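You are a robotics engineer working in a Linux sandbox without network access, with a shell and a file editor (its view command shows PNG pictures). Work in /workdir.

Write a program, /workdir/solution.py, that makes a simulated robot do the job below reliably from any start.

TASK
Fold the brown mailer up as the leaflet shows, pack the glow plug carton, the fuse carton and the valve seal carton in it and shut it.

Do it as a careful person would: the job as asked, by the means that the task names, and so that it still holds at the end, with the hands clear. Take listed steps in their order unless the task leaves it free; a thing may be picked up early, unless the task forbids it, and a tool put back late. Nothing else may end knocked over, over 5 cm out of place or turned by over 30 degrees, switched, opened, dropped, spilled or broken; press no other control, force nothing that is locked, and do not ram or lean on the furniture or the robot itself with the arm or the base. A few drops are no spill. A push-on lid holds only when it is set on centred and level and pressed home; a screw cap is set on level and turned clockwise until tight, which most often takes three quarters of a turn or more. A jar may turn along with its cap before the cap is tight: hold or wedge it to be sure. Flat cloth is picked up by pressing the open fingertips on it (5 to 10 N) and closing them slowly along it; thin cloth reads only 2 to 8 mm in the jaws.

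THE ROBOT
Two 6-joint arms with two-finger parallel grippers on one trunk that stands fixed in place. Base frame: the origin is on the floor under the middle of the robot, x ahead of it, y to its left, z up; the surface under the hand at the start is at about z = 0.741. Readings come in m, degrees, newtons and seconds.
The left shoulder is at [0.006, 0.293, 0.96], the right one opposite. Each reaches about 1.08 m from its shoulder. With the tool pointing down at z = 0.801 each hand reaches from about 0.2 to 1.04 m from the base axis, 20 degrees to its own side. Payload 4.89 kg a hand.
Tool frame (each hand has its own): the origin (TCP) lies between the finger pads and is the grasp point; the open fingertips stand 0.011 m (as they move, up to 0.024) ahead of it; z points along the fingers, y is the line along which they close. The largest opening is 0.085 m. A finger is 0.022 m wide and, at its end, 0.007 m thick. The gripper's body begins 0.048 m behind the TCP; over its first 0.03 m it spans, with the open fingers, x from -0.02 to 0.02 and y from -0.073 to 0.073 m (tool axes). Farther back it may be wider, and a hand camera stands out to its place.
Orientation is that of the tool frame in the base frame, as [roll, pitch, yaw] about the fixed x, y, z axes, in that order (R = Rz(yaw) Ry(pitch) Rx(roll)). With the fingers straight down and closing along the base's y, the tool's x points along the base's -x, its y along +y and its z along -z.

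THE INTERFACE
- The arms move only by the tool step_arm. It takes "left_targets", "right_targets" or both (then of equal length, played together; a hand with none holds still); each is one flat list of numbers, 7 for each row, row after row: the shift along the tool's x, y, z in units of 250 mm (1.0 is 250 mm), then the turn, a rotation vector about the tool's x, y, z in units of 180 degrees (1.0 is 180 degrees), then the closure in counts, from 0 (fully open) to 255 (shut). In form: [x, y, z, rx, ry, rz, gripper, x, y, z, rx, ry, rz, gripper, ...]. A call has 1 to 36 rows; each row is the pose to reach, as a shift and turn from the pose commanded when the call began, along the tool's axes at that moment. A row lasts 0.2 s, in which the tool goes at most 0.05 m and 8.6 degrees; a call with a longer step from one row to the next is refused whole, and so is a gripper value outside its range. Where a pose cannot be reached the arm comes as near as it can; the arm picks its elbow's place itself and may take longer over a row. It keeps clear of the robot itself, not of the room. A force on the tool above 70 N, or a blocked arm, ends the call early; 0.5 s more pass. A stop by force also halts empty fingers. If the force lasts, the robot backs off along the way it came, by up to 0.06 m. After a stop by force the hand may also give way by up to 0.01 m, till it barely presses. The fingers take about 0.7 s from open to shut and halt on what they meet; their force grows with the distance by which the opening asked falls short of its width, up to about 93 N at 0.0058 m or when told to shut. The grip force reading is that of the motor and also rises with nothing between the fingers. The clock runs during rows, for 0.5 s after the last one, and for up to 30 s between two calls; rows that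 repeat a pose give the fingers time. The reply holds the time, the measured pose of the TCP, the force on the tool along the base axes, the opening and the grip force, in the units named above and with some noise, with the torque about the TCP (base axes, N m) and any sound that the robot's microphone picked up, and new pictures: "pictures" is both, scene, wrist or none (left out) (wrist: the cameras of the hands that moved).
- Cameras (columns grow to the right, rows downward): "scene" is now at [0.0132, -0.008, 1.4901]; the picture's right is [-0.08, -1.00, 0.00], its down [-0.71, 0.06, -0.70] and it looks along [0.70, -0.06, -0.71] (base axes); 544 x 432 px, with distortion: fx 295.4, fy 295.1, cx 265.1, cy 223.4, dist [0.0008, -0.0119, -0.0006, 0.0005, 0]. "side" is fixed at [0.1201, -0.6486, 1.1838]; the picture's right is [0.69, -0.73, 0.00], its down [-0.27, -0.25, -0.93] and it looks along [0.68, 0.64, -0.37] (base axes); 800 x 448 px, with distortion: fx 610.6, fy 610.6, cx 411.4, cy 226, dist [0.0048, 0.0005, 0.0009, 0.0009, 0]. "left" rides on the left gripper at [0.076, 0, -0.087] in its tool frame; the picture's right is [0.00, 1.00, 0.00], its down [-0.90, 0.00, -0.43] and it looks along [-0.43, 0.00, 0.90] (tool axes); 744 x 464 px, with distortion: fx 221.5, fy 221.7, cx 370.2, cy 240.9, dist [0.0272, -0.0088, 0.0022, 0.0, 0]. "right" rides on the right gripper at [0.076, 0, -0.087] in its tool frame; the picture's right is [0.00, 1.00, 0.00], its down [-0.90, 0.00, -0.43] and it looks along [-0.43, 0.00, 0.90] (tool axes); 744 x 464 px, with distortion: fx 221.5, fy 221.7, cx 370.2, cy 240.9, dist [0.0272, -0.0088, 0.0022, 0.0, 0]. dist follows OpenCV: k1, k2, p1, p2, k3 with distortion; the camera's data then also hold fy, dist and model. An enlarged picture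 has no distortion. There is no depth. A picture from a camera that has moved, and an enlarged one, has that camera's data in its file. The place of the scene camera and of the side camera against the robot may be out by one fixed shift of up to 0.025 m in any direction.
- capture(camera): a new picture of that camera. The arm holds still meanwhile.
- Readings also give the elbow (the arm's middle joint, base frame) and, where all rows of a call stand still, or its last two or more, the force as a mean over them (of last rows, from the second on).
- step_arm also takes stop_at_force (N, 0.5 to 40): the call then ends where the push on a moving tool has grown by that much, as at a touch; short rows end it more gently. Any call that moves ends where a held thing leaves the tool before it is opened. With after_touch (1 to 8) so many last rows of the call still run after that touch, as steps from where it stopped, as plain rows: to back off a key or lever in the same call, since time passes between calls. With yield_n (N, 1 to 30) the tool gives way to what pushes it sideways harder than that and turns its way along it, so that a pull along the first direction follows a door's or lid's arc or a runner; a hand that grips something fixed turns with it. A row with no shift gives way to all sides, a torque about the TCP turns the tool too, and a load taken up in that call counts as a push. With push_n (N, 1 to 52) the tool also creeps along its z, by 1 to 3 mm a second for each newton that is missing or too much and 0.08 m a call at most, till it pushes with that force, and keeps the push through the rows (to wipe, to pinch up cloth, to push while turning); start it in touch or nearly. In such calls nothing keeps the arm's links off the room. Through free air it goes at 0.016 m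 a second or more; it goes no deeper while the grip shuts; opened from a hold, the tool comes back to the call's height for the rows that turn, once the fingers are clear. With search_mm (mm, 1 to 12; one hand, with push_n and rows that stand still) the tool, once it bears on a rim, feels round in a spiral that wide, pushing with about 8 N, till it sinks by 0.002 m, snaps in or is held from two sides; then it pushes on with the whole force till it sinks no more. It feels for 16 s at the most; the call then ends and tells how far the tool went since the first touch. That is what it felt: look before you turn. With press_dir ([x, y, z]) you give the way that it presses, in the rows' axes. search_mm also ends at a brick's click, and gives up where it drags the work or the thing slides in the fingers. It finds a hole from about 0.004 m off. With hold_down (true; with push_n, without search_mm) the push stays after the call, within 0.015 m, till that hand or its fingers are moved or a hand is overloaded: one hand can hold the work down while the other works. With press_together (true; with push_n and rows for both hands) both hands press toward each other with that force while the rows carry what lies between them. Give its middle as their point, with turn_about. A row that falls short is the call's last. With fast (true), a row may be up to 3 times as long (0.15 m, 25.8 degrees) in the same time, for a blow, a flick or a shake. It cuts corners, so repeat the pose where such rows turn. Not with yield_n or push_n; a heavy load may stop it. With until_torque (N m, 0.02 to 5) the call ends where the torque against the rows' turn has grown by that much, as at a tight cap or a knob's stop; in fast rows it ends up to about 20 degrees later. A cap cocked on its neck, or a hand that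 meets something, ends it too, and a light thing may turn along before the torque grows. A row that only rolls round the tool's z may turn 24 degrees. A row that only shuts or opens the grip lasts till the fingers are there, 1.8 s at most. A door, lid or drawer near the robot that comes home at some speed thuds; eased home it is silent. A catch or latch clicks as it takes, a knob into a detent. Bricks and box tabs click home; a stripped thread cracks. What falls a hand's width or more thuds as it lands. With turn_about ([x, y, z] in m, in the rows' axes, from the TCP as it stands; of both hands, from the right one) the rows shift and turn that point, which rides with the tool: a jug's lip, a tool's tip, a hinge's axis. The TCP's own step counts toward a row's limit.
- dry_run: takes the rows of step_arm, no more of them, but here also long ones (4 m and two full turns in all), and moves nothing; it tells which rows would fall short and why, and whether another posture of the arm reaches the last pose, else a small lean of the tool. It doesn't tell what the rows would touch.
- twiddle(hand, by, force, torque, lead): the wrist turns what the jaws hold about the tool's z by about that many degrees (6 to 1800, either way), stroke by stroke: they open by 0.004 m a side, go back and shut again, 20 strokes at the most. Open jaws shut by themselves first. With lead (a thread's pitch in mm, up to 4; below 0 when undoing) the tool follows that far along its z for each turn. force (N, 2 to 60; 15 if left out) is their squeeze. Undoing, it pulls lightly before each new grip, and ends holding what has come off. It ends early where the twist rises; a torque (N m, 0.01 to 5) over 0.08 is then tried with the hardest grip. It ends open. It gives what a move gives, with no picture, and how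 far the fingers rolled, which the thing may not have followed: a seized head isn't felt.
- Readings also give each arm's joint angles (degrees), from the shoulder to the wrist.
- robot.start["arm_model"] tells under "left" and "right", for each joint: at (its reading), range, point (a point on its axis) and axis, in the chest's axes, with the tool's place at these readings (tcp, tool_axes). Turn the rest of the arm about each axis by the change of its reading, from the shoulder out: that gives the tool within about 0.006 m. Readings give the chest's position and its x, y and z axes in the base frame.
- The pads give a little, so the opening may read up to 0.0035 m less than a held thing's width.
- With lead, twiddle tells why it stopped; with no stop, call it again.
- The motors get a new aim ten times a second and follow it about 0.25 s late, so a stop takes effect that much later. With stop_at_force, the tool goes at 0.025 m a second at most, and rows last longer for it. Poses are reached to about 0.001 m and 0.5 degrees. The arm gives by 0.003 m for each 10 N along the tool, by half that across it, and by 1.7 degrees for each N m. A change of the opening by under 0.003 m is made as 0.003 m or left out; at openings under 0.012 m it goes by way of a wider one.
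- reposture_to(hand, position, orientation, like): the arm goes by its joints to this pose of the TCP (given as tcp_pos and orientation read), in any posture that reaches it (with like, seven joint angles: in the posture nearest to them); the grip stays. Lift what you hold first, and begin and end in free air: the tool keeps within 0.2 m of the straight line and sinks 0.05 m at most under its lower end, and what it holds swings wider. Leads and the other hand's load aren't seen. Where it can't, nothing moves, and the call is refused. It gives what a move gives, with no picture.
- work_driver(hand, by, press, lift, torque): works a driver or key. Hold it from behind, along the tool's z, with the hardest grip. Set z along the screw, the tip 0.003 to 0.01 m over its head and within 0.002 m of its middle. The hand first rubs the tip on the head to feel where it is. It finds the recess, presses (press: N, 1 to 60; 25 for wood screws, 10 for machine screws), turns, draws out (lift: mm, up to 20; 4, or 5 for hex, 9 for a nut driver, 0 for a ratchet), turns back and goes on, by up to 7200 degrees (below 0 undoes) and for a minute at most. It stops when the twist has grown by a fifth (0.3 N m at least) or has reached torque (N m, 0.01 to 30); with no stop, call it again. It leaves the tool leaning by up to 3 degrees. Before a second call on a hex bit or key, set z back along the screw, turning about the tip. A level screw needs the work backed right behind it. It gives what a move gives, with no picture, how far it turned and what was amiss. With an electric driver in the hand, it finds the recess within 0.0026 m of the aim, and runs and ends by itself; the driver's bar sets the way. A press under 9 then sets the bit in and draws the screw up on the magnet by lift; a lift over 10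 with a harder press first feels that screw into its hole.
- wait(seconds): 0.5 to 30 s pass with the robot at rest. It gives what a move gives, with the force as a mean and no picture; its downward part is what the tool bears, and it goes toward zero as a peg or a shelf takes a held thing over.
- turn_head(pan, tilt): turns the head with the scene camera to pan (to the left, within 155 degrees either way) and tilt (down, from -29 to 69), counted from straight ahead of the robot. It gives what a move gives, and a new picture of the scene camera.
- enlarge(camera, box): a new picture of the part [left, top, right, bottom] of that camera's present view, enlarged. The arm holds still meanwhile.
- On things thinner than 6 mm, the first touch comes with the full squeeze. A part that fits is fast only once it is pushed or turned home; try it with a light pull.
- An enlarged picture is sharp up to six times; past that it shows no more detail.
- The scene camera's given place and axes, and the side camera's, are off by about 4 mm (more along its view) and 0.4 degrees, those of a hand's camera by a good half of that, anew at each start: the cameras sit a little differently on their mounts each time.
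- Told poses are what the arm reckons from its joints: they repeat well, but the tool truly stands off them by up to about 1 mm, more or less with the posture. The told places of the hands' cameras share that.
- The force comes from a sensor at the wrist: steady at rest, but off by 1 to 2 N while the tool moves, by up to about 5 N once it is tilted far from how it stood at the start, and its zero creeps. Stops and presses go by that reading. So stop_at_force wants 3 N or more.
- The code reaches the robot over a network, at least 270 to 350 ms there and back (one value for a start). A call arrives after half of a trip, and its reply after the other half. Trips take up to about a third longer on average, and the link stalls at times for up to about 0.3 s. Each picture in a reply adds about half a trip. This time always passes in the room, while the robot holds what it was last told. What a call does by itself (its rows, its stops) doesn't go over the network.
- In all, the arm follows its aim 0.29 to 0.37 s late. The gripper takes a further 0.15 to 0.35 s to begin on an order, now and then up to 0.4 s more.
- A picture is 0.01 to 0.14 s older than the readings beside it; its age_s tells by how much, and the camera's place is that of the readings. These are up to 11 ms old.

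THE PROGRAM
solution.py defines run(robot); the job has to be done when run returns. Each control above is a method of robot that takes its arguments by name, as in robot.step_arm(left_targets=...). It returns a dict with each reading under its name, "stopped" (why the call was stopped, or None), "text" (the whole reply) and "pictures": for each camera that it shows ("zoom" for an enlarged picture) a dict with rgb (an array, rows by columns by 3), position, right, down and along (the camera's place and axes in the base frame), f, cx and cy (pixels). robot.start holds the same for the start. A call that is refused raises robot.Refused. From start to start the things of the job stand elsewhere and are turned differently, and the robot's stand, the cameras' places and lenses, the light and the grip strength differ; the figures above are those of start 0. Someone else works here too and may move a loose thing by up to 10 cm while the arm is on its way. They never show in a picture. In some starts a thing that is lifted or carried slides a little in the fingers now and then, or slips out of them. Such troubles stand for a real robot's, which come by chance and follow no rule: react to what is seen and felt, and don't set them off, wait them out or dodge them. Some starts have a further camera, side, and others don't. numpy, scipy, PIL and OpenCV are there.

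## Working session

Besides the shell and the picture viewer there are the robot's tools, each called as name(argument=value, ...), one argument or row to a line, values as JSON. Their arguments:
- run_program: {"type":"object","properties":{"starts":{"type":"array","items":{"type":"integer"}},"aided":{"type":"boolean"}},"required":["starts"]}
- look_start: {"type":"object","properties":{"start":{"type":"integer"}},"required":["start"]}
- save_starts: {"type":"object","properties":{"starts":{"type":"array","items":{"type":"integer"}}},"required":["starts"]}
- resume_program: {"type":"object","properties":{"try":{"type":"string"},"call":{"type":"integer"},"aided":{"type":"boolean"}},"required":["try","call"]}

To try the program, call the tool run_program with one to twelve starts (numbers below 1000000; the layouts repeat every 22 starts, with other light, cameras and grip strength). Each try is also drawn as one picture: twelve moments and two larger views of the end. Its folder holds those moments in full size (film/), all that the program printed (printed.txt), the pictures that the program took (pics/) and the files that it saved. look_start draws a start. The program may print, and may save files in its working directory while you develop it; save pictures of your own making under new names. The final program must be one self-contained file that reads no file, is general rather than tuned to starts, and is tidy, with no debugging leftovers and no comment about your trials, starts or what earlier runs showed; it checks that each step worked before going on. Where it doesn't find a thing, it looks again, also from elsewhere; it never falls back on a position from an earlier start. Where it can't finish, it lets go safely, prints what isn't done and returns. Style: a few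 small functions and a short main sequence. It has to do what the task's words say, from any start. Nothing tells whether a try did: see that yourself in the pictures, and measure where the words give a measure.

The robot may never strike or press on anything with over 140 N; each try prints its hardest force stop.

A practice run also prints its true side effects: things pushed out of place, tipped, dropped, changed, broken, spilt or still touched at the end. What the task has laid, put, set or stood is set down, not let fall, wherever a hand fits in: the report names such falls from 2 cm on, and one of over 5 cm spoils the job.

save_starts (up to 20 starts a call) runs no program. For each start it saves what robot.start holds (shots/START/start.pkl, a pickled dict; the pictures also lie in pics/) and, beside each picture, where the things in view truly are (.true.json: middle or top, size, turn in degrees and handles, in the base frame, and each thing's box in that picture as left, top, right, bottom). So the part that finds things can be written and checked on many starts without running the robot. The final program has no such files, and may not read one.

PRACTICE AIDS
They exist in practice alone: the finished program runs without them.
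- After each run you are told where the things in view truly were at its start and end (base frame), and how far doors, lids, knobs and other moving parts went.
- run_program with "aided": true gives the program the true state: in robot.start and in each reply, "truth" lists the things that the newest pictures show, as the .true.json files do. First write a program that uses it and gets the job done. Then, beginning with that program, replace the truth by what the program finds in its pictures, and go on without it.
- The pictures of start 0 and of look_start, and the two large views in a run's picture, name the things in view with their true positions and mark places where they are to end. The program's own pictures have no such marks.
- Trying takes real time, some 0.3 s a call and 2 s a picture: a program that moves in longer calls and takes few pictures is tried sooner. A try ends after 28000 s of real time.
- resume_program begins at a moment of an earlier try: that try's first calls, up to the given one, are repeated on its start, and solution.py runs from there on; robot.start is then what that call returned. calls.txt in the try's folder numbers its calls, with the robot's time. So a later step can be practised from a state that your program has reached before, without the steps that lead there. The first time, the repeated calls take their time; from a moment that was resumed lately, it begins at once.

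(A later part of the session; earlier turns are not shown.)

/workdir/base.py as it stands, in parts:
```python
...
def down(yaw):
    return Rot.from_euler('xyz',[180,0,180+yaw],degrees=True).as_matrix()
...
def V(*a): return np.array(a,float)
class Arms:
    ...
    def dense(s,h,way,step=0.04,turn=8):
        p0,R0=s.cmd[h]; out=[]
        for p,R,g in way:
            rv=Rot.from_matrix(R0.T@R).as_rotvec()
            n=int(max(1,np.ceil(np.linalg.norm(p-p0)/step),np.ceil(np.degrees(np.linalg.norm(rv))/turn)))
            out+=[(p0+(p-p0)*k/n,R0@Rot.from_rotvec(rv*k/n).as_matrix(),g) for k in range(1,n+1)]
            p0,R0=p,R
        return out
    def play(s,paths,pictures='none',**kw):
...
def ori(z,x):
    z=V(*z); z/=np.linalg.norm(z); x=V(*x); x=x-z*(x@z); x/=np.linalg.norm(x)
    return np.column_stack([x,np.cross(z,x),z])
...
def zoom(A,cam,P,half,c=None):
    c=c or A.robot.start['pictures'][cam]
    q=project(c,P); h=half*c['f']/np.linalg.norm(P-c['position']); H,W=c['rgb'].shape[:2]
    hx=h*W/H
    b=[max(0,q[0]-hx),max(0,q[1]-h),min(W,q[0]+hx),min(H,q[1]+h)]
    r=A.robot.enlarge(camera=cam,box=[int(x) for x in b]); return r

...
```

run_program(
  starts=[6,18,11],
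  aided=true,
)

```text
start 6: the program ran to its end; ended at 44 s after 18 calls; force stops 0; side effects: post box is still touched; picture: runs/011_start6/film.png
truly, at the start (base frame, m): brown mailer middle [0.735, 0.075, 0.734], turned -86.0 degrees; glow plug carton middle [0.943, 0.32, 0.741], turned -5.0 degrees; brown mailer inside top [0.739, 0.076, 0.735], turned -86.0 degrees; fuse carton middle [0.864, -0.173, 0.741], turned 132.0 degrees; valve seal carton middle [0.694, -0.278, 0.741], turned 106.0 degrees; brown mailer left front ear middle [0.637, 0.189, 0.734], turned to -0.0 degrees (shut 90.0, open 0.0); brown mailer right inner wall middle [0.749, -0.132, 0.734], turned to 0.0 degrees (shut 90.0, open 0.0); brown mailer left inner wall middle [0.721, 0.283, 0.734], turned to 0.0 degrees (shut 90.0, open 0.0); brown mailer left wall top middle [0.723, 0.246, 0.734], turned to 0.0 degrees (shut 90.0, open 0.0); brown mailer left outer wall middle [0.726, 0.208, 0.734], turned to -0.0 degrees (shut 90.0, open 0.0); brown mailer right wall top middle [0.746, -0.095, 0.734], turned to 0.0 degrees (shut 90.0, open 0.0); brown mailer front wall middle [0.644, 0.069, 0.734], turned to 0.0 degrees (shut 90.0, open 0.0); brown mailer right outer wall middle [0.744, -0.057, 0.734], turned to -0.0 degrees (shut 90.0, open 0.0); brown mailer right front ear middle [0.653, -0.05, 0.734], turned to -0.0 degrees (shut 90.0, open 0.0); brown mailer left back ear middle [0.816, 0.201, 0.734], turned to 0.0 degrees (shut 90.0, open 0.0); brown mailer right back ear middle [0.832, -0.038, 0.734], turned to 0.0 degrees (shut 90.0, open 0.0)
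truly, at the end (base frame, m): brown mailer middle [0.739, 0.077, 0.734], turned -86.0 degrees; glow plug carton middle [0.943, 0.32, 0.741], turned -5.0 degrees; brown mailer inside top [0.743, 0.077, 0.735], turned -86.0 degrees; fuse carton middle [0.864, -0.173, 0.741], turned 132.0 degrees; valve seal carton middle [0.694, -0.278, 0.741], turned 106.0 degrees; brown mailer back wall middle [0.83, 0.083, 0.734], turned to 0.0 degrees (shut 90.0, open 0.0); brown mailer left outer wall middle [0.73, 0.209, 0.734], turned to 0.0 degrees (shut 90.0, open 0.0); brown mailer left back ear middle [0.82, 0.203, 0.734], turned to 0.0 degrees (shut 90.0, open 0.0); brown mailer front wall middle [0.649, 0.07, 0.734], turned to 0.0 degrees (shut 90.0, open 0.0); brown mailer left wall top middle [0.727, 0.247, 0.734], turned to -0.0 degrees (shut 90.0, open 0.0); brown mailer left front ear middle [0.641, 0.19, 0.734], turned to 0.0 degrees (shut 90.0, open 0.0); brown mailer right front ear middle [0.659, -0.05, 0.734], turned to 0.0 degrees (shut 90.0, open 0.0); brown mailer left inner wall middle [0.725, 0.284, 0.734], turned to -0.0 degrees (shut 90.0, open 0.0); brown mailer lid middle [0.919, 0.089, 0.734], turned to -0.0 degrees (shut 90.0, open 0.0); brown mailer left lid wing middle [0.911, 0.202, 0.734], turned to 0.0 degrees (shut 90.0, open 0.0); brown mailer right back ear middle [0.837, -0.037, 0.734], turned to 0.0 degrees (shut 90.0, open 0.0)
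truly, parts that move: brown mailer left front ear turns from 90 (shut) to 0 (open) degrees: -0 at the start, -0 to -0 on the way, 0 at the end; brown mailer right inner wall turns from 90 (shut) to 0 (open) degrees: 0 at the start, -0.6 to 6 on the way, -0.6 at the end; brown mailer left inner wall turns from 90 (shut) to 0 (open) degrees: 0 at the start, 0 to 0 on the way, -0 at the end; brown mailer left wall top turns from 90 (shut) to 0 (open) degrees: 0 at the start, 0 to 0 on the way, -0 at the end; brown mailer left outer wall turns from 90 (shut) to 0 (open) degrees: -0 at the start, -0 to -0 on the way, 0 at the end; brown mailer right wall top turns from 90 (shut) to 0 (open) degrees: 0 at the start, -0.9 to 6.3 on the way, -0.8 at the end; brown mailer front wall turns from 90 (shut) to 0 (open) degrees: 0 at the start, 0 to 6.9 on the way, 0 at the end; brown mailer right outer wall turns from 90 (shut) to 0 (open) degrees: -0 at the start, -0 to 3.9 on the way, 0.7 at the end
   ! ['stopped in row 1 (left hand): the force ']
5.3 touch l at [-45.   25.6  16.7] cmd [-45.   25.6  16.7] F [-0.1 -0.1  0.8] w 0.0525 
7.9 hold l at [-44.7  26.8  16. ] cmd [-44.7  26.8  16. ] F [ 0.1 -5.1 35. ] w 0.0525 
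   ! ['stopped in row 1 (right hand): the force']
14.3 touch r at [250.3   0.1   1. ] cmd [250.3   0.1   1. ] F [-0.4 -0.9  1.8] w 0.0 
   ! ['stopped in row 2 (right hand): the force']
16.5 edge r at [239.4   1.1   0.6] cmd [239.4   1.1   0.6] F [-0.3 -0.8  1. ] w 0.0 
18.0 press r at [239.2  -0.4   1.2] cmd [236.4  -0.    1. ] F [ 5.6  1.  -0.5] w 0.0 
20.6 arc10 r at [236.2  -0.6  25.3] cmd [234.3   0.   25. ] F [4.7 0.6 0. ] w 0.0 M[0.737, 0.077, 0.734] -86.0 t0 riw=6 row=4 rwt=6
23.3 arc35 r at [212.2  -0.8  80.6] cmd [211.4   0.   80.2] F [ 0.   0.3 -0.7] w 0.0 M[0.737, 0.077, 0.734] -86.0 t0 row=1 rwt=-1
25.2 released r at [268.2  -0.1 129.5] cmd [267.4   0.  129.4] F [ 0.1  0.1 -0.7] w 0.0 M[0.737, 0.077, 0.734] -86.0 t0 rwt=-1
   ! ['stopped in row 1 (right hand): the force']
31.0 touch r at [  41.1 -134.6    0.9] cmd [  41.1 -134.6    0.9] F [-0.2 -1.3  2.1] w 0.0 
   ! ['stopped in row 2 (right hand): the force']
32.9 edge r at [  40.4 -122.2    1. ] cmd [  40.4 -122.2    1. ] F [0.5 0.5 1.4] w 0.0 
34.5 press r at [  39.4 -121.7    0.9] cmd [  40.  -119.2    0.9] F [ 3.8 -4.3  3.1] w 0.0 
37.0 arc10 r at [  39.2 -121.1    9.1] cmd [  40.  -118.3   11.8] F [ 2.6 -5.2 -2.1] w 0.0 M[0.739, 0.077, 0.734] -86.0 t0 fw=7 row=1
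39.8 arc50 r at [ 39.  -97.7  48.8] cmd [ 40.  -96.8  49. ] F [ 0.3 -0.6 -0.1] w 0.0 M[0.739, 0.077, 0.734] -86.0 t0 row=1
42.5 90 r at [ 38.7 -68.2  42.9] cmd [ 40.  -67.5  43.1] F [ 0.2 -0.1  0.3] w 0.0 M[0.739, 0.077, 0.734] -86.0 t0 row=1 rwt=-1
44.1 released r at [  39.  -150.6   69.2] cmd [  40.  -150.2   69.4] F [ 0.1 -0.4  0. ] w 0.0 M[0.739, 0.077, 0.734] -86.0 t0
real 61.90421724319458

start 18: the program ran to its end; ended at 46 s after 18 calls; force stops 0; side effects: post box is still touched; post box back is still touched; picture: runs/011_start18/film.png
truly, at the start (base frame, m): brown mailer middle [0.732, -0.018, 0.734], turned -78.0 degrees; glow plug carton middle [0.792, 0.327, 0.741], turned 47.0 degrees; brown mailer inside top [0.736, -0.017, 0.735], turned -78.0 degrees; fuse carton middle [0.952, -0.18, 0.74], turned -32.0 degrees; valve seal carton middle [0.854, -0.315, 0.741], turned 163.0 degrees; brown mailer right front ear middle [0.67, -0.154, 0.734], turned to -0.0 degrees (shut 90.0, open 0.0); brown mailer right inner wall middle [0.777, -0.221, 0.734], turned to 0.0 degrees (shut 90.0, open 0.0); brown mailer right wall top middle [0.769, -0.185, 0.734], turned to 0.0 degrees (shut 90.0, open 0.0); brown mailer left inner wall middle [0.687, 0.185, 0.734], turned to 0.0 degrees (shut 90.0, open 0.0); brown mailer right outer wall middle [0.761, -0.148, 0.734], turned to -0.0 degrees (shut 90.0, open 0.0); brown mailer left wall top middle [0.695, 0.149, 0.734], turned to 0.0 degrees (shut 90.0, open 0.0); brown mailer left front ear middle [0.619, 0.08, 0.734], turned to -0.0 degrees (shut 90.0, open 0.0); brown mailer left outer wall middle [0.704, 0.112, 0.734], turned to -0.0 degrees (shut 90.0, open 0.0);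 brown mailer front wall middle [0.643, -0.037, 0.734], turned to 0.0 degrees (shut 90.0, open 0.0); brown mailer left back ear middle [0.794, 0.119, 0.734], turned to 0.0 degrees (shut 90.0, open 0.0); brown mailer right back ear middle [0.845, -0.116, 0.734], turned to 0.0 degrees (shut 90.0, open 0.0)
truly, at the end (base frame, m): brown mailer middle [0.732, -0.018, 0.734], turned -78.0 degrees; glow plug carton middle [0.792, 0.327, 0.741], turned 47.0 degrees; brown mailer inside top [0.736, -0.017, 0.735], turned -78.0 degrees; fuse carton middle [0.952, -0.18, 0.74], turned -32.0 degrees; valve seal carton middle [0.854, -0.315, 0.741], turned 163.0 degrees; brown mailer back wall middle [0.821, 0.002, 0.734], turned to 0.0 degrees (shut 90.0, open 0.0); brown mailer left outer wall middle [0.704, 0.112, 0.734], turned to 0.0 degrees (shut 90.0, open 0.0); brown mailer left back ear middle [0.794, 0.119, 0.734], turned to 0.0 degrees (shut 90.0, open 0.0); brown mailer front wall middle [0.644, -0.037, 0.734], turned to 0.0 degrees (shut 90.0, open 0.0); brown mailer left wall top middle [0.696, 0.149, 0.734], turned to -0.0 degrees (shut 90.0, open 0.0); brown mailer left front ear middle [0.619, 0.08, 0.734], turned to 0.0 degrees (shut 90.0, open 0.0); brown mailer right front ear middle [0.67, -0.154, 0.734], turned to 0.0 degrees (shut 90.0, open 0.0); brown mailer left inner wall middle [0.688, 0.186, 0.734], turned to -0.0 degrees (shut 90.0, open 0.0); brown mailer lid middle [0.909, 0.021, 0.734], turned to -0.0 degrees (shut 90.0, open 0.0); brown mailer left lid wing middle [0.884, 0.131, 0.734], turned to 0.0 degrees (shut 90.0, open 0.0); brown mailer right back ear middle [0.846, -0.116, 0.734], turned to 0.0 degrees (shut 90.0, open 0.0)
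truly, parts that move: brown mailer right front ear turns from 90 (shut) to 0 (open) degrees: -0 at the start, -0 to -0 on the way, 0 at the end; brown mailer right inner wall turns from 90 (shut) to 0 (open) degrees: 0 at the start, 0 to 6.6 on the way, 0.5 at the end; brown mailer right wall top turns from 90 (shut) to 0 (open) degrees: 0 at the start, 0 to 6.9 on the way, 0.2 at the end; brown mailer left inner wall turns from 90 (shut) to 0 (open) degrees: 0 at the start, 0 to 0 on the way, -0 at the end; brown mailer right outer wall turns from 90 (shut) to 0 (open) degrees: -0 at the start, -0 to 3.4 on the way, 0.7 at the end; brown mailer left wall top turns from 90 (shut) to 0 (open) degrees: 0 at the start, 0 to 0 on the way, -0 at the end; brown mailer left front ear turns from 90 (shut) to 0 (open) degrees: -0 at the start, -0 to -0 on the way, 0 at the end; brown mailer left outer wall turns from 90 (shut) to 0 (open) degrees: -0 at the start, -0 to -0 on the way, 0 at the end
   ! ['stopped in row 1 (left hand): the force ']
5.2 touch l at [-45.1  25.   16. ] cmd [-45.1  25.   16. ] F [0.2 0.6 2.8] w 0.0524 
7.8 hold l at [-44.6  26.1  15.1] cmd [-44.6  26.1  15.1] F [-0.4 -2.8 33.7] w 0.0548 
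   ! ['stopped in row 1 (right hand): the force']
14.7 touch r at [250.8   0.5   2. ] cmd [250.8   0.5   2. ] F [0.3 0.6 1.6] w 0.0 
   ! ['stopped in row 2 (right hand): the force']
16.6 edge r at [241.   -0.3   1.8] cmd [241.   -0.3   1.8] F [ 1.8 -0.5  1.2] w 0.0 
18.3 press r at [240.9  -0.    1.9] cmd [238.   0.   2.] F [7.8 0.2 0.4] w 0.0 
20.9 arc10 r at [237.7   0.2  26.6] cmd [235.9  -0.   26.3] F [5.2 0.3 0.4] w 0.0 M[0.732, -0.018, 0.734] -78.0 t0 riw=7 row=3 rwt=7
23.8 arc35 r at [212.5  -0.2  82.1] cmd [212.8   0.   82.2] F [-0.2  0.9  0.1] w 0.0 M[0.732, -0.018, 0.734] -78.0 t0 row=1
25.9 released r at [268.6  -0.  129.1] cmd [269.    0.  129.4] F [-0.3  0.7 -0.2] w 0.0 M[0.732, -0.018, 0.734] -78.0 t0
   ! ['stopped in row 1 (right hand): the force']
31.7 touch r at [  39.7 -132.6    1.8] cmd [  39.7 -132.6    1.8] F [-0.9 -1.   3.5] w 0.0 
   ! ['stopped in row 2 (right hand): the force']
33.4 edge r at [  40.3 -129.5    1.7] cmd [  40.3 -129.5    1.7] F [0.3 0.8 0.7] w 0.0 
35.0 press r at [  39.9 -126.7    1.8] cmd [  40.  -126.5    1.8] F [-0.1 -0.2  0.7] w 0.0 
37.6 arc10 r at [  40.  -125.9   14.8] cmd [  40.  -125.5   14. ] F [ 0.4 -0.2 -0.4] w 0.0 M[0.732, -0.018, 0.734] -78.0 t0 row=1
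40.4 arc50 r at [  40.3 -101.8   55.7] cmd [  40.  -101.5   55.5] F [-0.1 -0.3 -0.3] w 0.0 M[0.732, -0.018, 0.734] -78.0 t0 row=1
43.3 90 r at [ 39.4 -67.5  51.3] cmd [ 40.  -67.5  51.3] F [ 0.2 -0.3  0.2] w 0.0 M[0.732, -0.018, 0.734] -78.0 t0 row=1
45.1 released r at [  39.8 -157.7   69. ] cmd [  40.  -157.5   69.4] F [0.  0.6 0.6] w 0.0 M[0.732, -0.018, 0.734] -78.0 t0
real 65.77259564399719

start 11: the program ran to its end; ended at 44 s after 18 calls; force stops 0; side effects: post box is still touched; picture: runs/011_start11/film.png
truly, at the start (base frame, m): brown mailer middle [0.723, 0.068, 0.749], turned -90.0 degrees; glow plug carton middle [0.931, 0.284, 0.757], turned 4.0 degrees; brown mailer inside top [0.727, 0.068, 0.75], turned -90.0 degrees; fuse carton middle [0.776, -0.338, 0.755], turned -60.0 degrees; valve seal carton middle [0.628, -0.256, 0.756], turned -49.0 degrees; brown mailer left front ear middle [0.634, 0.188, 0.749], turned to -0.0 degrees (shut 90.0, open 0.0); brown mailer right front ear middle [0.632, -0.052, 0.749], turned to -0.0 degrees (shut 90.0, open 0.0); brown mailer front wall middle [0.632, 0.068, 0.749], turned to 0.0 degrees (shut 90.0, open 0.0); brown mailer right inner wall middle [0.722, -0.14, 0.749], turned to 0.0 degrees (shut 90.0, open 0.0); brown mailer right wall top middle [0.722, -0.103, 0.749], turned to 0.0 degrees (shut 90.0, open 0.0); brown mailer left outer wall middle [0.723, 0.201, 0.749], turned to -0.0 degrees (shut 90.0, open 0.0); brown mailer right outer wall middle [0.722, -0.065, 0.749], turned to -0.0 degrees (shut 90.0, open 0.0); brown mailer left wall top middle [0.723, 0.239, 0.749], turned to 0.0 degrees (shut 90.0, open 0.0); brown mailer left inner wall middle [0.724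, 0.276, 0.749], turned to 0.0 degrees (shut 90.0, open 0.0); brown mailer left back ear middle [0.813, 0.188, 0.749], turned to 0.0 degrees (shut 90.0, open 0.0); brown mailer right back ear middle [0.812, -0.053, 0.749], turned to 0.0 degrees (shut 90.0, open 0.0)
truly, at the end (base frame, m): brown mailer middle [0.725, 0.068, 0.749], turned -90.0 degrees; glow plug carton middle [0.931, 0.284, 0.757], turned 4.0 degrees; brown mailer inside top [0.729, 0.068, 0.75], turned -90.0 degrees; fuse carton middle [0.776, -0.338, 0.755], turned -60.0 degrees; valve seal carton middle [0.628, -0.256, 0.756], turned -49.0 degrees; brown mailer back wall middle [0.816, 0.069, 0.749], turned to 0.0 degrees (shut 90.0, open 0.0); brown mailer left outer wall middle [0.724, 0.201, 0.749], turned to 0.0 degrees (shut 90.0, open 0.0); brown mailer left back ear middle [0.814, 0.189, 0.749], turned to 0.0 degrees (shut 90.0, open 0.0); brown mailer front wall middle [0.634, 0.068, 0.749], turned to 1.0 degrees (shut 90.0, open 0.0); brown mailer left wall top middle [0.724, 0.239, 0.749], turned to -0.0 degrees (shut 90.0, open 0.0); brown mailer left front ear middle [0.635, 0.188, 0.749], turned to 0.0 degrees (shut 90.0, open 0.0); brown mailer right front ear middle [0.635, -0.052, 0.749], turned to 0.0 degrees (shut 90.0, open 0.0); brown mailer left inner wall middle [0.724, 0.277, 0.749], turned to -0.0 degrees (shut 90.0, open 0.0); brown mailer lid middle [0.905, 0.069, 0.749], turned to -0.0 degrees (shut 90.0, open 0.0); brown mailer left lid wing middle [0.905, 0.181, 0.749], turned to 0.0 degrees (shut 90.0, open 0.0); brown mailer right back ear middle [0.815, -0.051, 0.749], turned to 0.0 degrees (shut 90.0, open 0.0)
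truly, parts that move: brown mailer left front ear turns from 90 (shut) to 0 (open) degrees: -0 at the start, -0 to -0 on the way, 0 at the end; brown mailer right front ear turns from 90 (shut) to 0 (open) degrees: -0 at the start, -0 to -0 on the way, 0 at the end; brown mailer front wall turns from 90 (shut) to 0 (open) degrees: 0 at the start, 0 to 1 on the way, 1 at the end; brown mailer right inner wall turns from 90 (shut) to 0 (open) degrees: 0 at the start, -0.8 to 6.8 on the way, -0.8 at the end; brown mailer right wall top turns from 90 (shut) to 0 (open) degrees: 0 at the start, -0.7 to 7 on the way, -0.6 at the end; brown mailer left outer wall turns from 90 (shut) to 0 (open) degrees: -0 at the start, -0 to -0 on the way, 0 at the end; brown mailer right outer wall turns from 90 (shut) to 0 (open) degrees: -0 at the start, -0 to 3.2 on the way, 0.7 at the end; brown mailer left wall top turns from 90 (shut) to 0 (open) degrees: 0 at the start, 0 to 0 on the way, -0 at the end
   ! ['stopped in row 1 (left hand): the force ']
5.3 touch l at [-45.   25.1  16.4] cmd [-45.   25.1  16.4] F [ 0.  -0.5  2.1] w 0.0524 
7.9 hold l at [-44.7  25.6  15.7] cmd [-44.7  25.6  15.7] F [ 0.1 -7.3 36.1] w 0.0536 
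   ! ['stopped in row 1 (right hand): the force']
14.4 touch r at [250.1  -0.1   1.3] cmd [250.1  -0.1   1.3] F [-0.7 -0.5  2. ] w 0.0 
   ! ['stopped in row 2 (right hand): the force']
16.2 edge r at [240.7   0.1   1.2] cmd [240.7   0.1   1.2] F [ 1.6 -0.3  0.6] w 0.0 
17.8 press r at [240.7   0.1   1.3] cmd [237.7  -0.    1.3] F [ 7.6 -1.4  1. ] w 0.0 
20.4 arc10 r at [237.5   0.6  26.1] cmd [235.6   0.   25.5] F [ 4.8 -1.7 -0.1] w 0.0 M[0.723, 0.068, 0.749] -90.0 t0 riw=7 row=3 rwt=7
23.1 arc35 r at [213.  -0.  81.] cmd [212.5  -0.   81.2] F [-0.   0.4 -1. ] w 0.0 M[0.723, 0.068, 0.749] -90.0 t0 riw=-1 row=1 rwt=-1
25.0 released r at [269.4  -0.4 129.2] cmd [268.7   0.  129.4] F [-0.3 -0.3 -0.3] w 0.0 M[0.723, 0.068, 0.749] -90.0 t0 riw=-1 rwt=-1
   ! ['stopped in row 1 (right hand): the force']
30.8 touch r at [  40.  -133.6    1.3] cmd [  40.  -133.6    1.3] F [-0.7 -1.   2.4] w 0.0 
   ! ['stopped in row 2 (right hand): the force']
32.5 edge r at [  40.3 -125.1    1.8] cmd [  40.3 -125.1    1.8] F [-0.   1.2  1.3] w 0.0 
34.1 press r at [  40.4 -123.3    1.2] cmd [  40.  -122.1    1.3] F [-0.1 -1.2  1.3] w 0.0 
36.6 arc10 r at [  39.7 -122.3   12.3] cmd [  40.  -121.1   12.6] F [-0.1  0.1 -1.3] w 0.0 M[0.725, 0.068, 0.749] -90.0 t0 fw=1 row=1
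39.4 arc50 r at [ 40.1 -99.6  50.5] cmd [ 40.  -98.7  51.5] F [-0.8 -0.  -1.1] w 0.0 M[0.725, 0.068, 0.749] -90.0 t0 fw=1 row=1
42.1 90 r at [ 40.1 -68.3  45.6] cmd [ 40.  -67.5  46.3] F [ 0.3 -0.1  0.2] w 0.0 M[0.725, 0.068, 0.749] -90.0 t0 fw=1 row=1
43.8 released r at [  39.5 -154.2   68.6] cmd [  40.  -153.1   69.4] F [-0.3  0.9 -0.5] w 0.0 M[0.725, 0.068, 0.749] -90.0 t0 fw=1
real 64.70989084243774
```

```bash
cd /workdir; for d in $(ls -d runs/* | tail -3); do echo $d; cut -c1-200 $d/printed.txt; done
```

```text
runs/011_start11
   ! ['stopped in row 1 (left hand): the force ']
5.3 touch l at [-45.   25.1  16.4] cmd [-45.   25.1  16.4] F [ 0.  -0.5  2.1] w 0.0524 
7.9 hold l at [-44.7  25.6  15.7] cmd [-44.7  25.6  15.7] F [ 0.1 -7.3 36.1] w 0.0536 
   ! ['stopped in row 1 (right hand): the force']
14.4 touch r at [250.1  -0.1   1.3] cmd [250.1  -0.1   1.3] F [-0.7 -0.5  2. ] w 0.0 
   ! ['stopped in row 2 (right hand): the force']
16.2 edge r at [240.7   0.1   1.2] cmd [240.7   0.1   1.2] F [ 1.6 -0.3  0.6] w 0.0 
17.8 press r at [240.7   0.1   1.3] cmd [237.7  -0.    1.3] F [ 7.6 -1.4  1. ] w 0.0 
20.4 arc10 r at [237.5   0.6  26.1] cmd [235.6   0.   25.5] F [ 4.8 -1.7 -0.1] w 0.0 M[0.723, 0.068, 0.749] -90.0 t0 riw=7 row=3 rwt=7
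23.1 arc35 r at [213.  -0.  81.] cmd [212.5  -0.   81.2] F [-0.   0.4 -1. ] w 0.0 M[0.723, 0.068, 0.749] -90.0 t0 riw=-1 row=1 rwt=-1
25.0 released r at [269.4  -0.4 129.2] cmd [268.7   0.  129.4] F [-0.3 -0.3 -0.3] w 0.0 M[0.723, 0.068, 0.749] -90.0 t0 riw=-1 rwt=-1
   ! ['stopped in row 1 (right hand): the force']
30.8 touch r at [  40.  -133.6    1.3] cmd [  40.  -133.6    1.3] F [-0.7 -1.   2.4] w 0.0 
   ! ['stopped in row 2 (right hand): the force']
32.5 edge r at [  40.3 -125.1    1.8] cmd [  40.3 -125.1    1.8] F [-0.   1.2  1.3] w 0.0 
34.1 press r at [  40.4 -123.3    1.2] cmd [  40.  -122.1    1.3] F [-0.1 -1.2  1.3] w 0.0 
36.6 arc10 r at [  39.7 -122.3   12.3] cmd [  40.  -121.1   12.6] F [-0.1  0.1 -1.3] w 0.0 M[0.725, 0.068, 0.749] -90.0 t0 fw=1 row=1
39.4 arc50 r at [ 40.1 -99.6  50.5] cmd [ 40.  -98.7  51.5] F [-0.8 -0.  -1.1] w 0.0 M[0.725, 0.068, 0.749] -90.0 t0 fw=1 row=1
42.1 90 r at [ 40.1 -68.3  45.6] cmd [ 40.  -67.5  46.3] F [ 0.3 -0.1  0.2] w 0.0 M[0.725, 0.068, 0.749] -90.0 t0 fw=1 row=1
43.8 released r at [  39.5 -154.2   68.6] cmd [  40.  -153.1   69.4] F [-0.3  0.9 -0.5] w 0.0 M[0.725, 0.068, 0.749] -90.0 t0 fw=1
real 64.70989084243774
runs/011_start18
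   ! ['stopped in row 1 (left hand): the force ']
5.2 touch l at [-45.1  25.   16. ] cmd [-45.1  25.   16. ] F [0.2 0.6 2.8] w 0.0524 
7.8 hold l at [-44.6  26.1  15.1] cmd [-44.6  26.1  15.1] F [-0.4 -2.8 33.7] w 0.0548 
   ! ['stopped in row 1 (right hand): the force']
14.7 touch r at [250.8   0.5   2. ] cmd [250.8   0.5   2. ] F [0.3 0.6 1.6] w 0.0 
   ! ['stopped in row 2 (right hand): the force']
16.6 edge r at [241.   -0.3   1.8] cmd [241.   -0.3   1.8] F [ 1.8 -0.5  1.2] w 0.0 
18.3 press r at [240.9  -0.    1.9] cmd [238.   0.   2.] F [7.8 0.2 0.4] w 0.0 
20.9 arc10 r at [237.7   0.2  26.6] cmd [235.9  -0.   26.3] F [5.2 0.3 0.4] w 0.0 M[0.732, -0.018, 0.734] -78.0 t0 riw=7 row=3 rwt=7
23.8 arc35 r at [212.5  -0.2  82.1] cmd [212.8   0.   82.2] F [-0.2  0.9  0.1] w 0.0 M[0.732, -0.018, 0.734] -78.0 t0 row=1
25.9 released r at [268.6  -0.  129.1] cmd [269.    0.  129.4] F [-0.3  0.7 -0.2] w 0.0 M[0.732, -0.018, 0.734] -78.0 t0
   ! ['stopped in row 1 (right hand): the force']
31.7 touch r at [  39.7 -132.6    1.8] cmd [  39.7 -132.6    1.8] F [-0.9 -1.   3.5] w 0.0 
   ! ['stopped in row 2 (right hand): the force']
33.4 edge r at [  40.3 -129.5    1.7] cmd [  40.3 -129.5    1.7] F [0.3 0.8 0.7] w 0.0 
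35.0 press r at [  39.9 -126.7    1.8] cmd [  40.  -126.5    1.8] F [-0.1 -0.2  0.7] w 0.0 
37.6 arc10 r at [  40.  -125.9   14.8] cmd [  40.  -125.5   14. ] F [ 0.4 -0.2 -0.4] w 0.0 M[0.732, -0.018, 0.734] -78.0 t0 row=1
40.4 arc50 r at [  40.3 -101.8   55.7] cmd [  40.  -101.5   55.5] F [-0.1 -0.3 -0.3] w 0.0 M[0.732, -0.018, 0.734] -78.0 t0 row=1
43.3 90 r at [ 39.4 -67.5  51.3] cmd [ 40.  -67.5  51.3] F [ 0.2 -0.3  0.2] w 0.0 M[0.732, -0.018, 0.734] -78.0 t0 row=1
45.1 released r at [  39.8 -157.7   69. ] cmd [  40.  -157.5   69.4] F [0.  0.6 0.6] w 0.0 M[0.732, -0.018, 0.734] -78.0 t0
real 65.77259564399719
runs/011_start6
   ! ['stopped in row 1 (left hand): the force ']
5.3 touch l at [-45.   25.6  16.7] cmd [-45.   25.6  16.7] F [-0.1 -0.1  0.8] w 0.0525 
7.9 hold l at [-44.7  26.8  16. ] cmd [-44.7  26.8  16. ] F [ 0.1 -5.1 35. ] w 0.0525 
   ! ['stopped in row 1 (right hand): the force']
14.3 touch r at [250.3   0.1   1. ] cmd [250.3   0.1   1. ] F [-0.4 -0.9  1.8] w 0.0 
   ! ['stopped in row 2 (right hand): the force']
16.5 edge r at [239.4   1.1   0.6] cmd [239.4   1.1   0.6] F [-0.3 -0.8  1. ] w 0.0 
18.0 press r at [239.2  -0.4   1.2] cmd [236.4  -0.    1. ] F [ 5.6  1.  -0.5] w 0.0 
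20.6 arc10 r at [236.2  -0.6  25.3] cmd [234.3   0.   25. ] F [4.7 0.6 0. ] w 0.0 M[0.737, 0.077, 0.734] -86.0 t0 riw=6 row=4 rwt=6
23.3 arc35 r at [212.2  -0.8  80.6] cmd [211.4   0.   80.2] F [ 0.   0.3 -0.7] w 0.0 M[0.737, 0.077, 0.734] -86.0 t0 row=1 rwt=-1
25.2 released r at [268.2  -0.1 129.5] cmd [267.4   0.  129.4] F [ 0.1  0.1 -0.7] w 0.0 M[0.737, 0.077, 0.734] -86.0 t0 rwt=-1
   ! ['stopped in row 1 (right hand): the force']
31.0 touch r at [  41.1 -134.6    0.9] cmd [  41.1 -134.6    0.9] F [-0.2 -1.3  2.1] w 0.0 
   ! ['stopped in row 2 (right hand): the force']
32.9 edge r at [  40.4 -122.2    1. ] cmd [  40.4 -122.2    1. ] F [0.5 0.5 1.4] w 0.0 
34.5 press r at [  39.4 -121.7    0.9] cmd [  40.  -119.2    0.9] F [ 3.8 -4.3  3.1] w 0.0 
37.0 arc10 r at [  39.2 -121.1    9.1] cmd [  40.  -118.3   11.8] F [ 2.6 -5.2 -2.1] w 0.0 M[0.739, 0.077, 0.734] -86.0 t0 fw=7 row=1
39.8 arc50 r at [ 39.  -97.7  48.8] cmd [ 40.  -96.8  49. ] F [ 0.3 -0.6 -0.1] w 0.0 M[0.739, 0.077, 0.734] -86.0 t0 row=1
42.5 90 r at [ 38.7 -68.2  42.9] cmd [ 40.  -67.5  43.1] F [ 0.2 -0.1  0.3] w 0.0 M[0.739, 0.077, 0.734] -86.0 t0 row=1 rwt=-1
44.1 released r at [  39.  -150.6   69.2] cmd [  40.  -150.2   69.4] F [ 0.1 -0.4  0. ] w 0.0 M[0.739, 0.077, 0.734] -86.0 t0
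real 61.90421724319458
```

```bash
cd /workdir; cat > main.py <<'EOF'
def run(robot):
    A=Arms(robot); c=robot.start['pictures']['scene']
    P=V(0.62,-0.05,0.98); d=P-c['position']; d/=np.linalg.norm(d)
    z=np.cross(d,V(0,1,0)); z/=np.linalg.norm(z); z*=np.sign(-z[2])
    z=V(0,1,0)-d*d[1]; z/=np.linalg.norm(z)
    A.play({'left':A.dense('left',[(V(0.5,0.6,1.05),down(0),0)])})
    out={}
    for name,x,g in (('a',-d,0),('b',-d,150),('c',-d,255),('d',np.cross(d,z),255),('e',np.cross(d,z),0)):
        R=ori(z,x)
        r=A.play({'right':A.dense('right',[(P+z*0.08,R,g)]*5)})
        print(name,r['right_tcp_pos'],r['right_orientation'],r['right_gripper_width'],r['right_joint angles'])
        out[name]=[r['right_tcp_pos'],r['right_orientation']]
        zoom(A,'scene',P,0.11)
    json.dump(out,open('poses.json','w'))
    for g in range(0,256,15):
        r=A.play({'right':[A.cmd['right']+(g,)]*3}); print(g,r['right_gripper_width'])
EOF
cat base.py main.py > solution.py
```

```text
(no output)
```

run_program(
  starts=[6],
)

```text
start 6: the program ran to its end; ended at 53 s after 29 calls; force stops 0; side effects: none; picture: runs/012_start6/film.png
truly, at the start (base frame, m): brown mailer middle [0.735, 0.075, 0.734], turned -86.0 degrees; glow plug carton middle [0.943, 0.32, 0.741], turned -5.0 degrees; brown mailer inside top [0.739, 0.076, 0.735], turned -86.0 degrees; fuse carton middle [0.864, -0.173, 0.741], turned 132.0 degrees; valve seal carton middle [0.694, -0.278, 0.741], turned 106.0 degrees; brown mailer left front ear middle [0.637, 0.189, 0.734], turned to -0.0 degrees (shut 90.0, open 0.0); brown mailer right inner wall middle [0.749, -0.132, 0.734], turned to 0.0 degrees (shut 90.0, open 0.0); brown mailer left inner wall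 middle [0.721, 0.283, 0.734], turned to 0.0 degrees (shut 90.0, open 0.0); brown mailer left wall top middle [0.723, 0.246, 0.734], turned to 0.0 degrees (shut 90.0, open 0.0); brown mailer left outer wall middle [0.726, 0.208, 0.734], turned to -0.0 degrees (shut 90.0, open 0.0); brown mailer right wall top middle [0.746, -0.095, 0.734], turned to 0.0 degrees (shut 90.0, open 0.0); brown mailer front wall middle [0.644, 0.069, 0.734], turned to 0.0 degrees (shut 90.0, open 0.0); brown mailer right outer wall middle [0.744, -0.057, 0.734], turned to -0.0 degrees (shut 90.0, open 0.0); brown mailer right front ear middle [0.653, -0.05, 0.734], turned to -0.0 degrees (shut 90.0, open 0.0); brown mailer left back ear middle [0.816, 0.201, 0.734], turned to 0.0 degrees (shut 90.0, open 0.0); brown mailer right back ear middle [0.832, -0.038, 0.734], turned to 0.0 degrees (shut 90.0, open 0.0)
truly, at the end (base frame, m): brown mailer middle [0.735, 0.075, 0.734], turned -86.0 degrees; glow plug carton middle [0.943, 0.32, 0.741], turned -5.0 degrees; brown mailer inside top [0.739, 0.076, 0.735], turned -86.0 degrees; fuse carton middle [0.864, -0.173, 0.741], turned 132.0 degrees; valve seal carton middle [0.694, -0.278, 0.741], turned 106.0 degrees; brown mailer front wall middle [0.644, 0.069, 0.734], turned to 0.0 degrees (shut 90.0, open 0.0); brown mailer right front ear middle [0.653, -0.05, 0.734], turned to -0.0 degrees (shut 90.0, open 0.0); brown mailer right outer wall middle [0.744, -0.057, 0.734], turned to -0.0 degrees (shut 90.0, open 0.0); brown mailer left front ear middle [0.637, 0.189, 0.734], turned to -0.0 degrees (shut 90.0, open 0.0); brown mailer right wall top middle [0.746, -0.095, 0.734], turned to 0.0 degrees (shut 90.0, open 0.0); brown mailer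 right inner wall middle [0.749, -0.132, 0.734], turned to 0.0 degrees (shut 90.0, open 0.0); brown mailer left outer wall middle [0.726, 0.208, 0.734], turned to -0.0 degrees (shut 90.0, open 0.0); brown mailer back wall middle [0.826, 0.082, 0.734], turned to -0.0 degrees (shut 90.0, open 0.0); brown mailer right back ear middle [0.832, -0.038, 0.734], turned to 0.0 degrees (shut 90.0, open 0.0); brown mailer left wall top middle [0.723, 0.246, 0.734], turned to 0.0 degrees (shut 90.0, open 0.0); brown mailer left back ear middle [0.816, 0.201, 0.734], turned to 0.0 degrees (shut 90.0, open 0.0)
truly, parts that move: brown mailer left front ear turns from 90 (shut) to 0 (open) degrees: -0 at the start, -0 to -0 on the way, -0 at the end; brown mailer right inner wall turns from 90 (shut) to 0 (open) degrees: 0 at the start, 0 to 0 on the way, 0 at the end; brown mailer left inner wall turns from 90 (shut) to 0 (open) degrees: 0 at the start, 0 to 0 on the way, 0 at the end; brown mailer left wall top turns from 90 (shut) to 0 (open) degrees: 0 at the start, 0 to 0 on the way, 0 at the end; brown mailer left outer wall turns from 90 (shut) to 0 (open) degrees: -0 at the start, -0 to -0 on the way, -0 at the end; brown mailer right wall top turns from 90 (shut) to 0 (open) degrees: 0 at the start, 0 to 0 on the way, 0 at the end; brown mailer front wall turns from 90 (shut) to 0 (open) degrees: 0 at the start, 0 to 0 on the way, 0 at the end; brown mailer right outer wall turns from 90 (shut) to 0 (open) degrees: -0 at the start, -0 to -0 on the way, -0 at the end
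a [0.6238, 0.0305, 0.9769] [92.9, -40.1, 175.3] 0.0851 [7.6, 52.9, 0.0, 93.9, 224.6, 10.6, 118.2]
b [0.6239, 0.0305, 0.9767] [92.9, -40.2, 175.3] 0.0353 [7.6, 52.9, 0.0, 93.9, 224.6, 10.6, 118.2]
c [0.6239, 0.0305, 0.9768] [92.9, -40.1, 175.3] 0.0 [7.6, 52.9, 0.0, 93.9, 224.6, 10.6, 118.2]
   ! ['right hand out of reach, approached as far as the arm can: row 10 (row 10: joint 6 at its end (1 is at the shoulder); short by 0.002 m and 8.0 degrees)']
d [0.624, 0.028, 0.9767] [-102.9, -72.1, 10.3] 0.0 [7.3, 50.3, 0.0, 97.0, 214.4, 10.1, 174.9]
   ! ['right hand out of reach, approached as far as the arm can: row 2 (row 2: joint 6 at its end (1 is at the shoulder); short by 0.003 m and 8.0 degrees)']
e [0.6245, 0.0262, 0.9763] [-101.4, -64.6, 8.9] 0.0851 [7.2, 48.7, 0.0, 98.8, 207.7, 9.8, 175.5]
0 0.0851
15 0.0805
30 0.0752
45 0.0703
60 0.0651
75 0.0605
90 0.0553
105 0.0504
120 0.0451
135 0.0403
150 0.0353
165 0.0304
180 0.0252
195 0.0203
210 0.015
225 0.0105
240 0.0049
255 0.0
```

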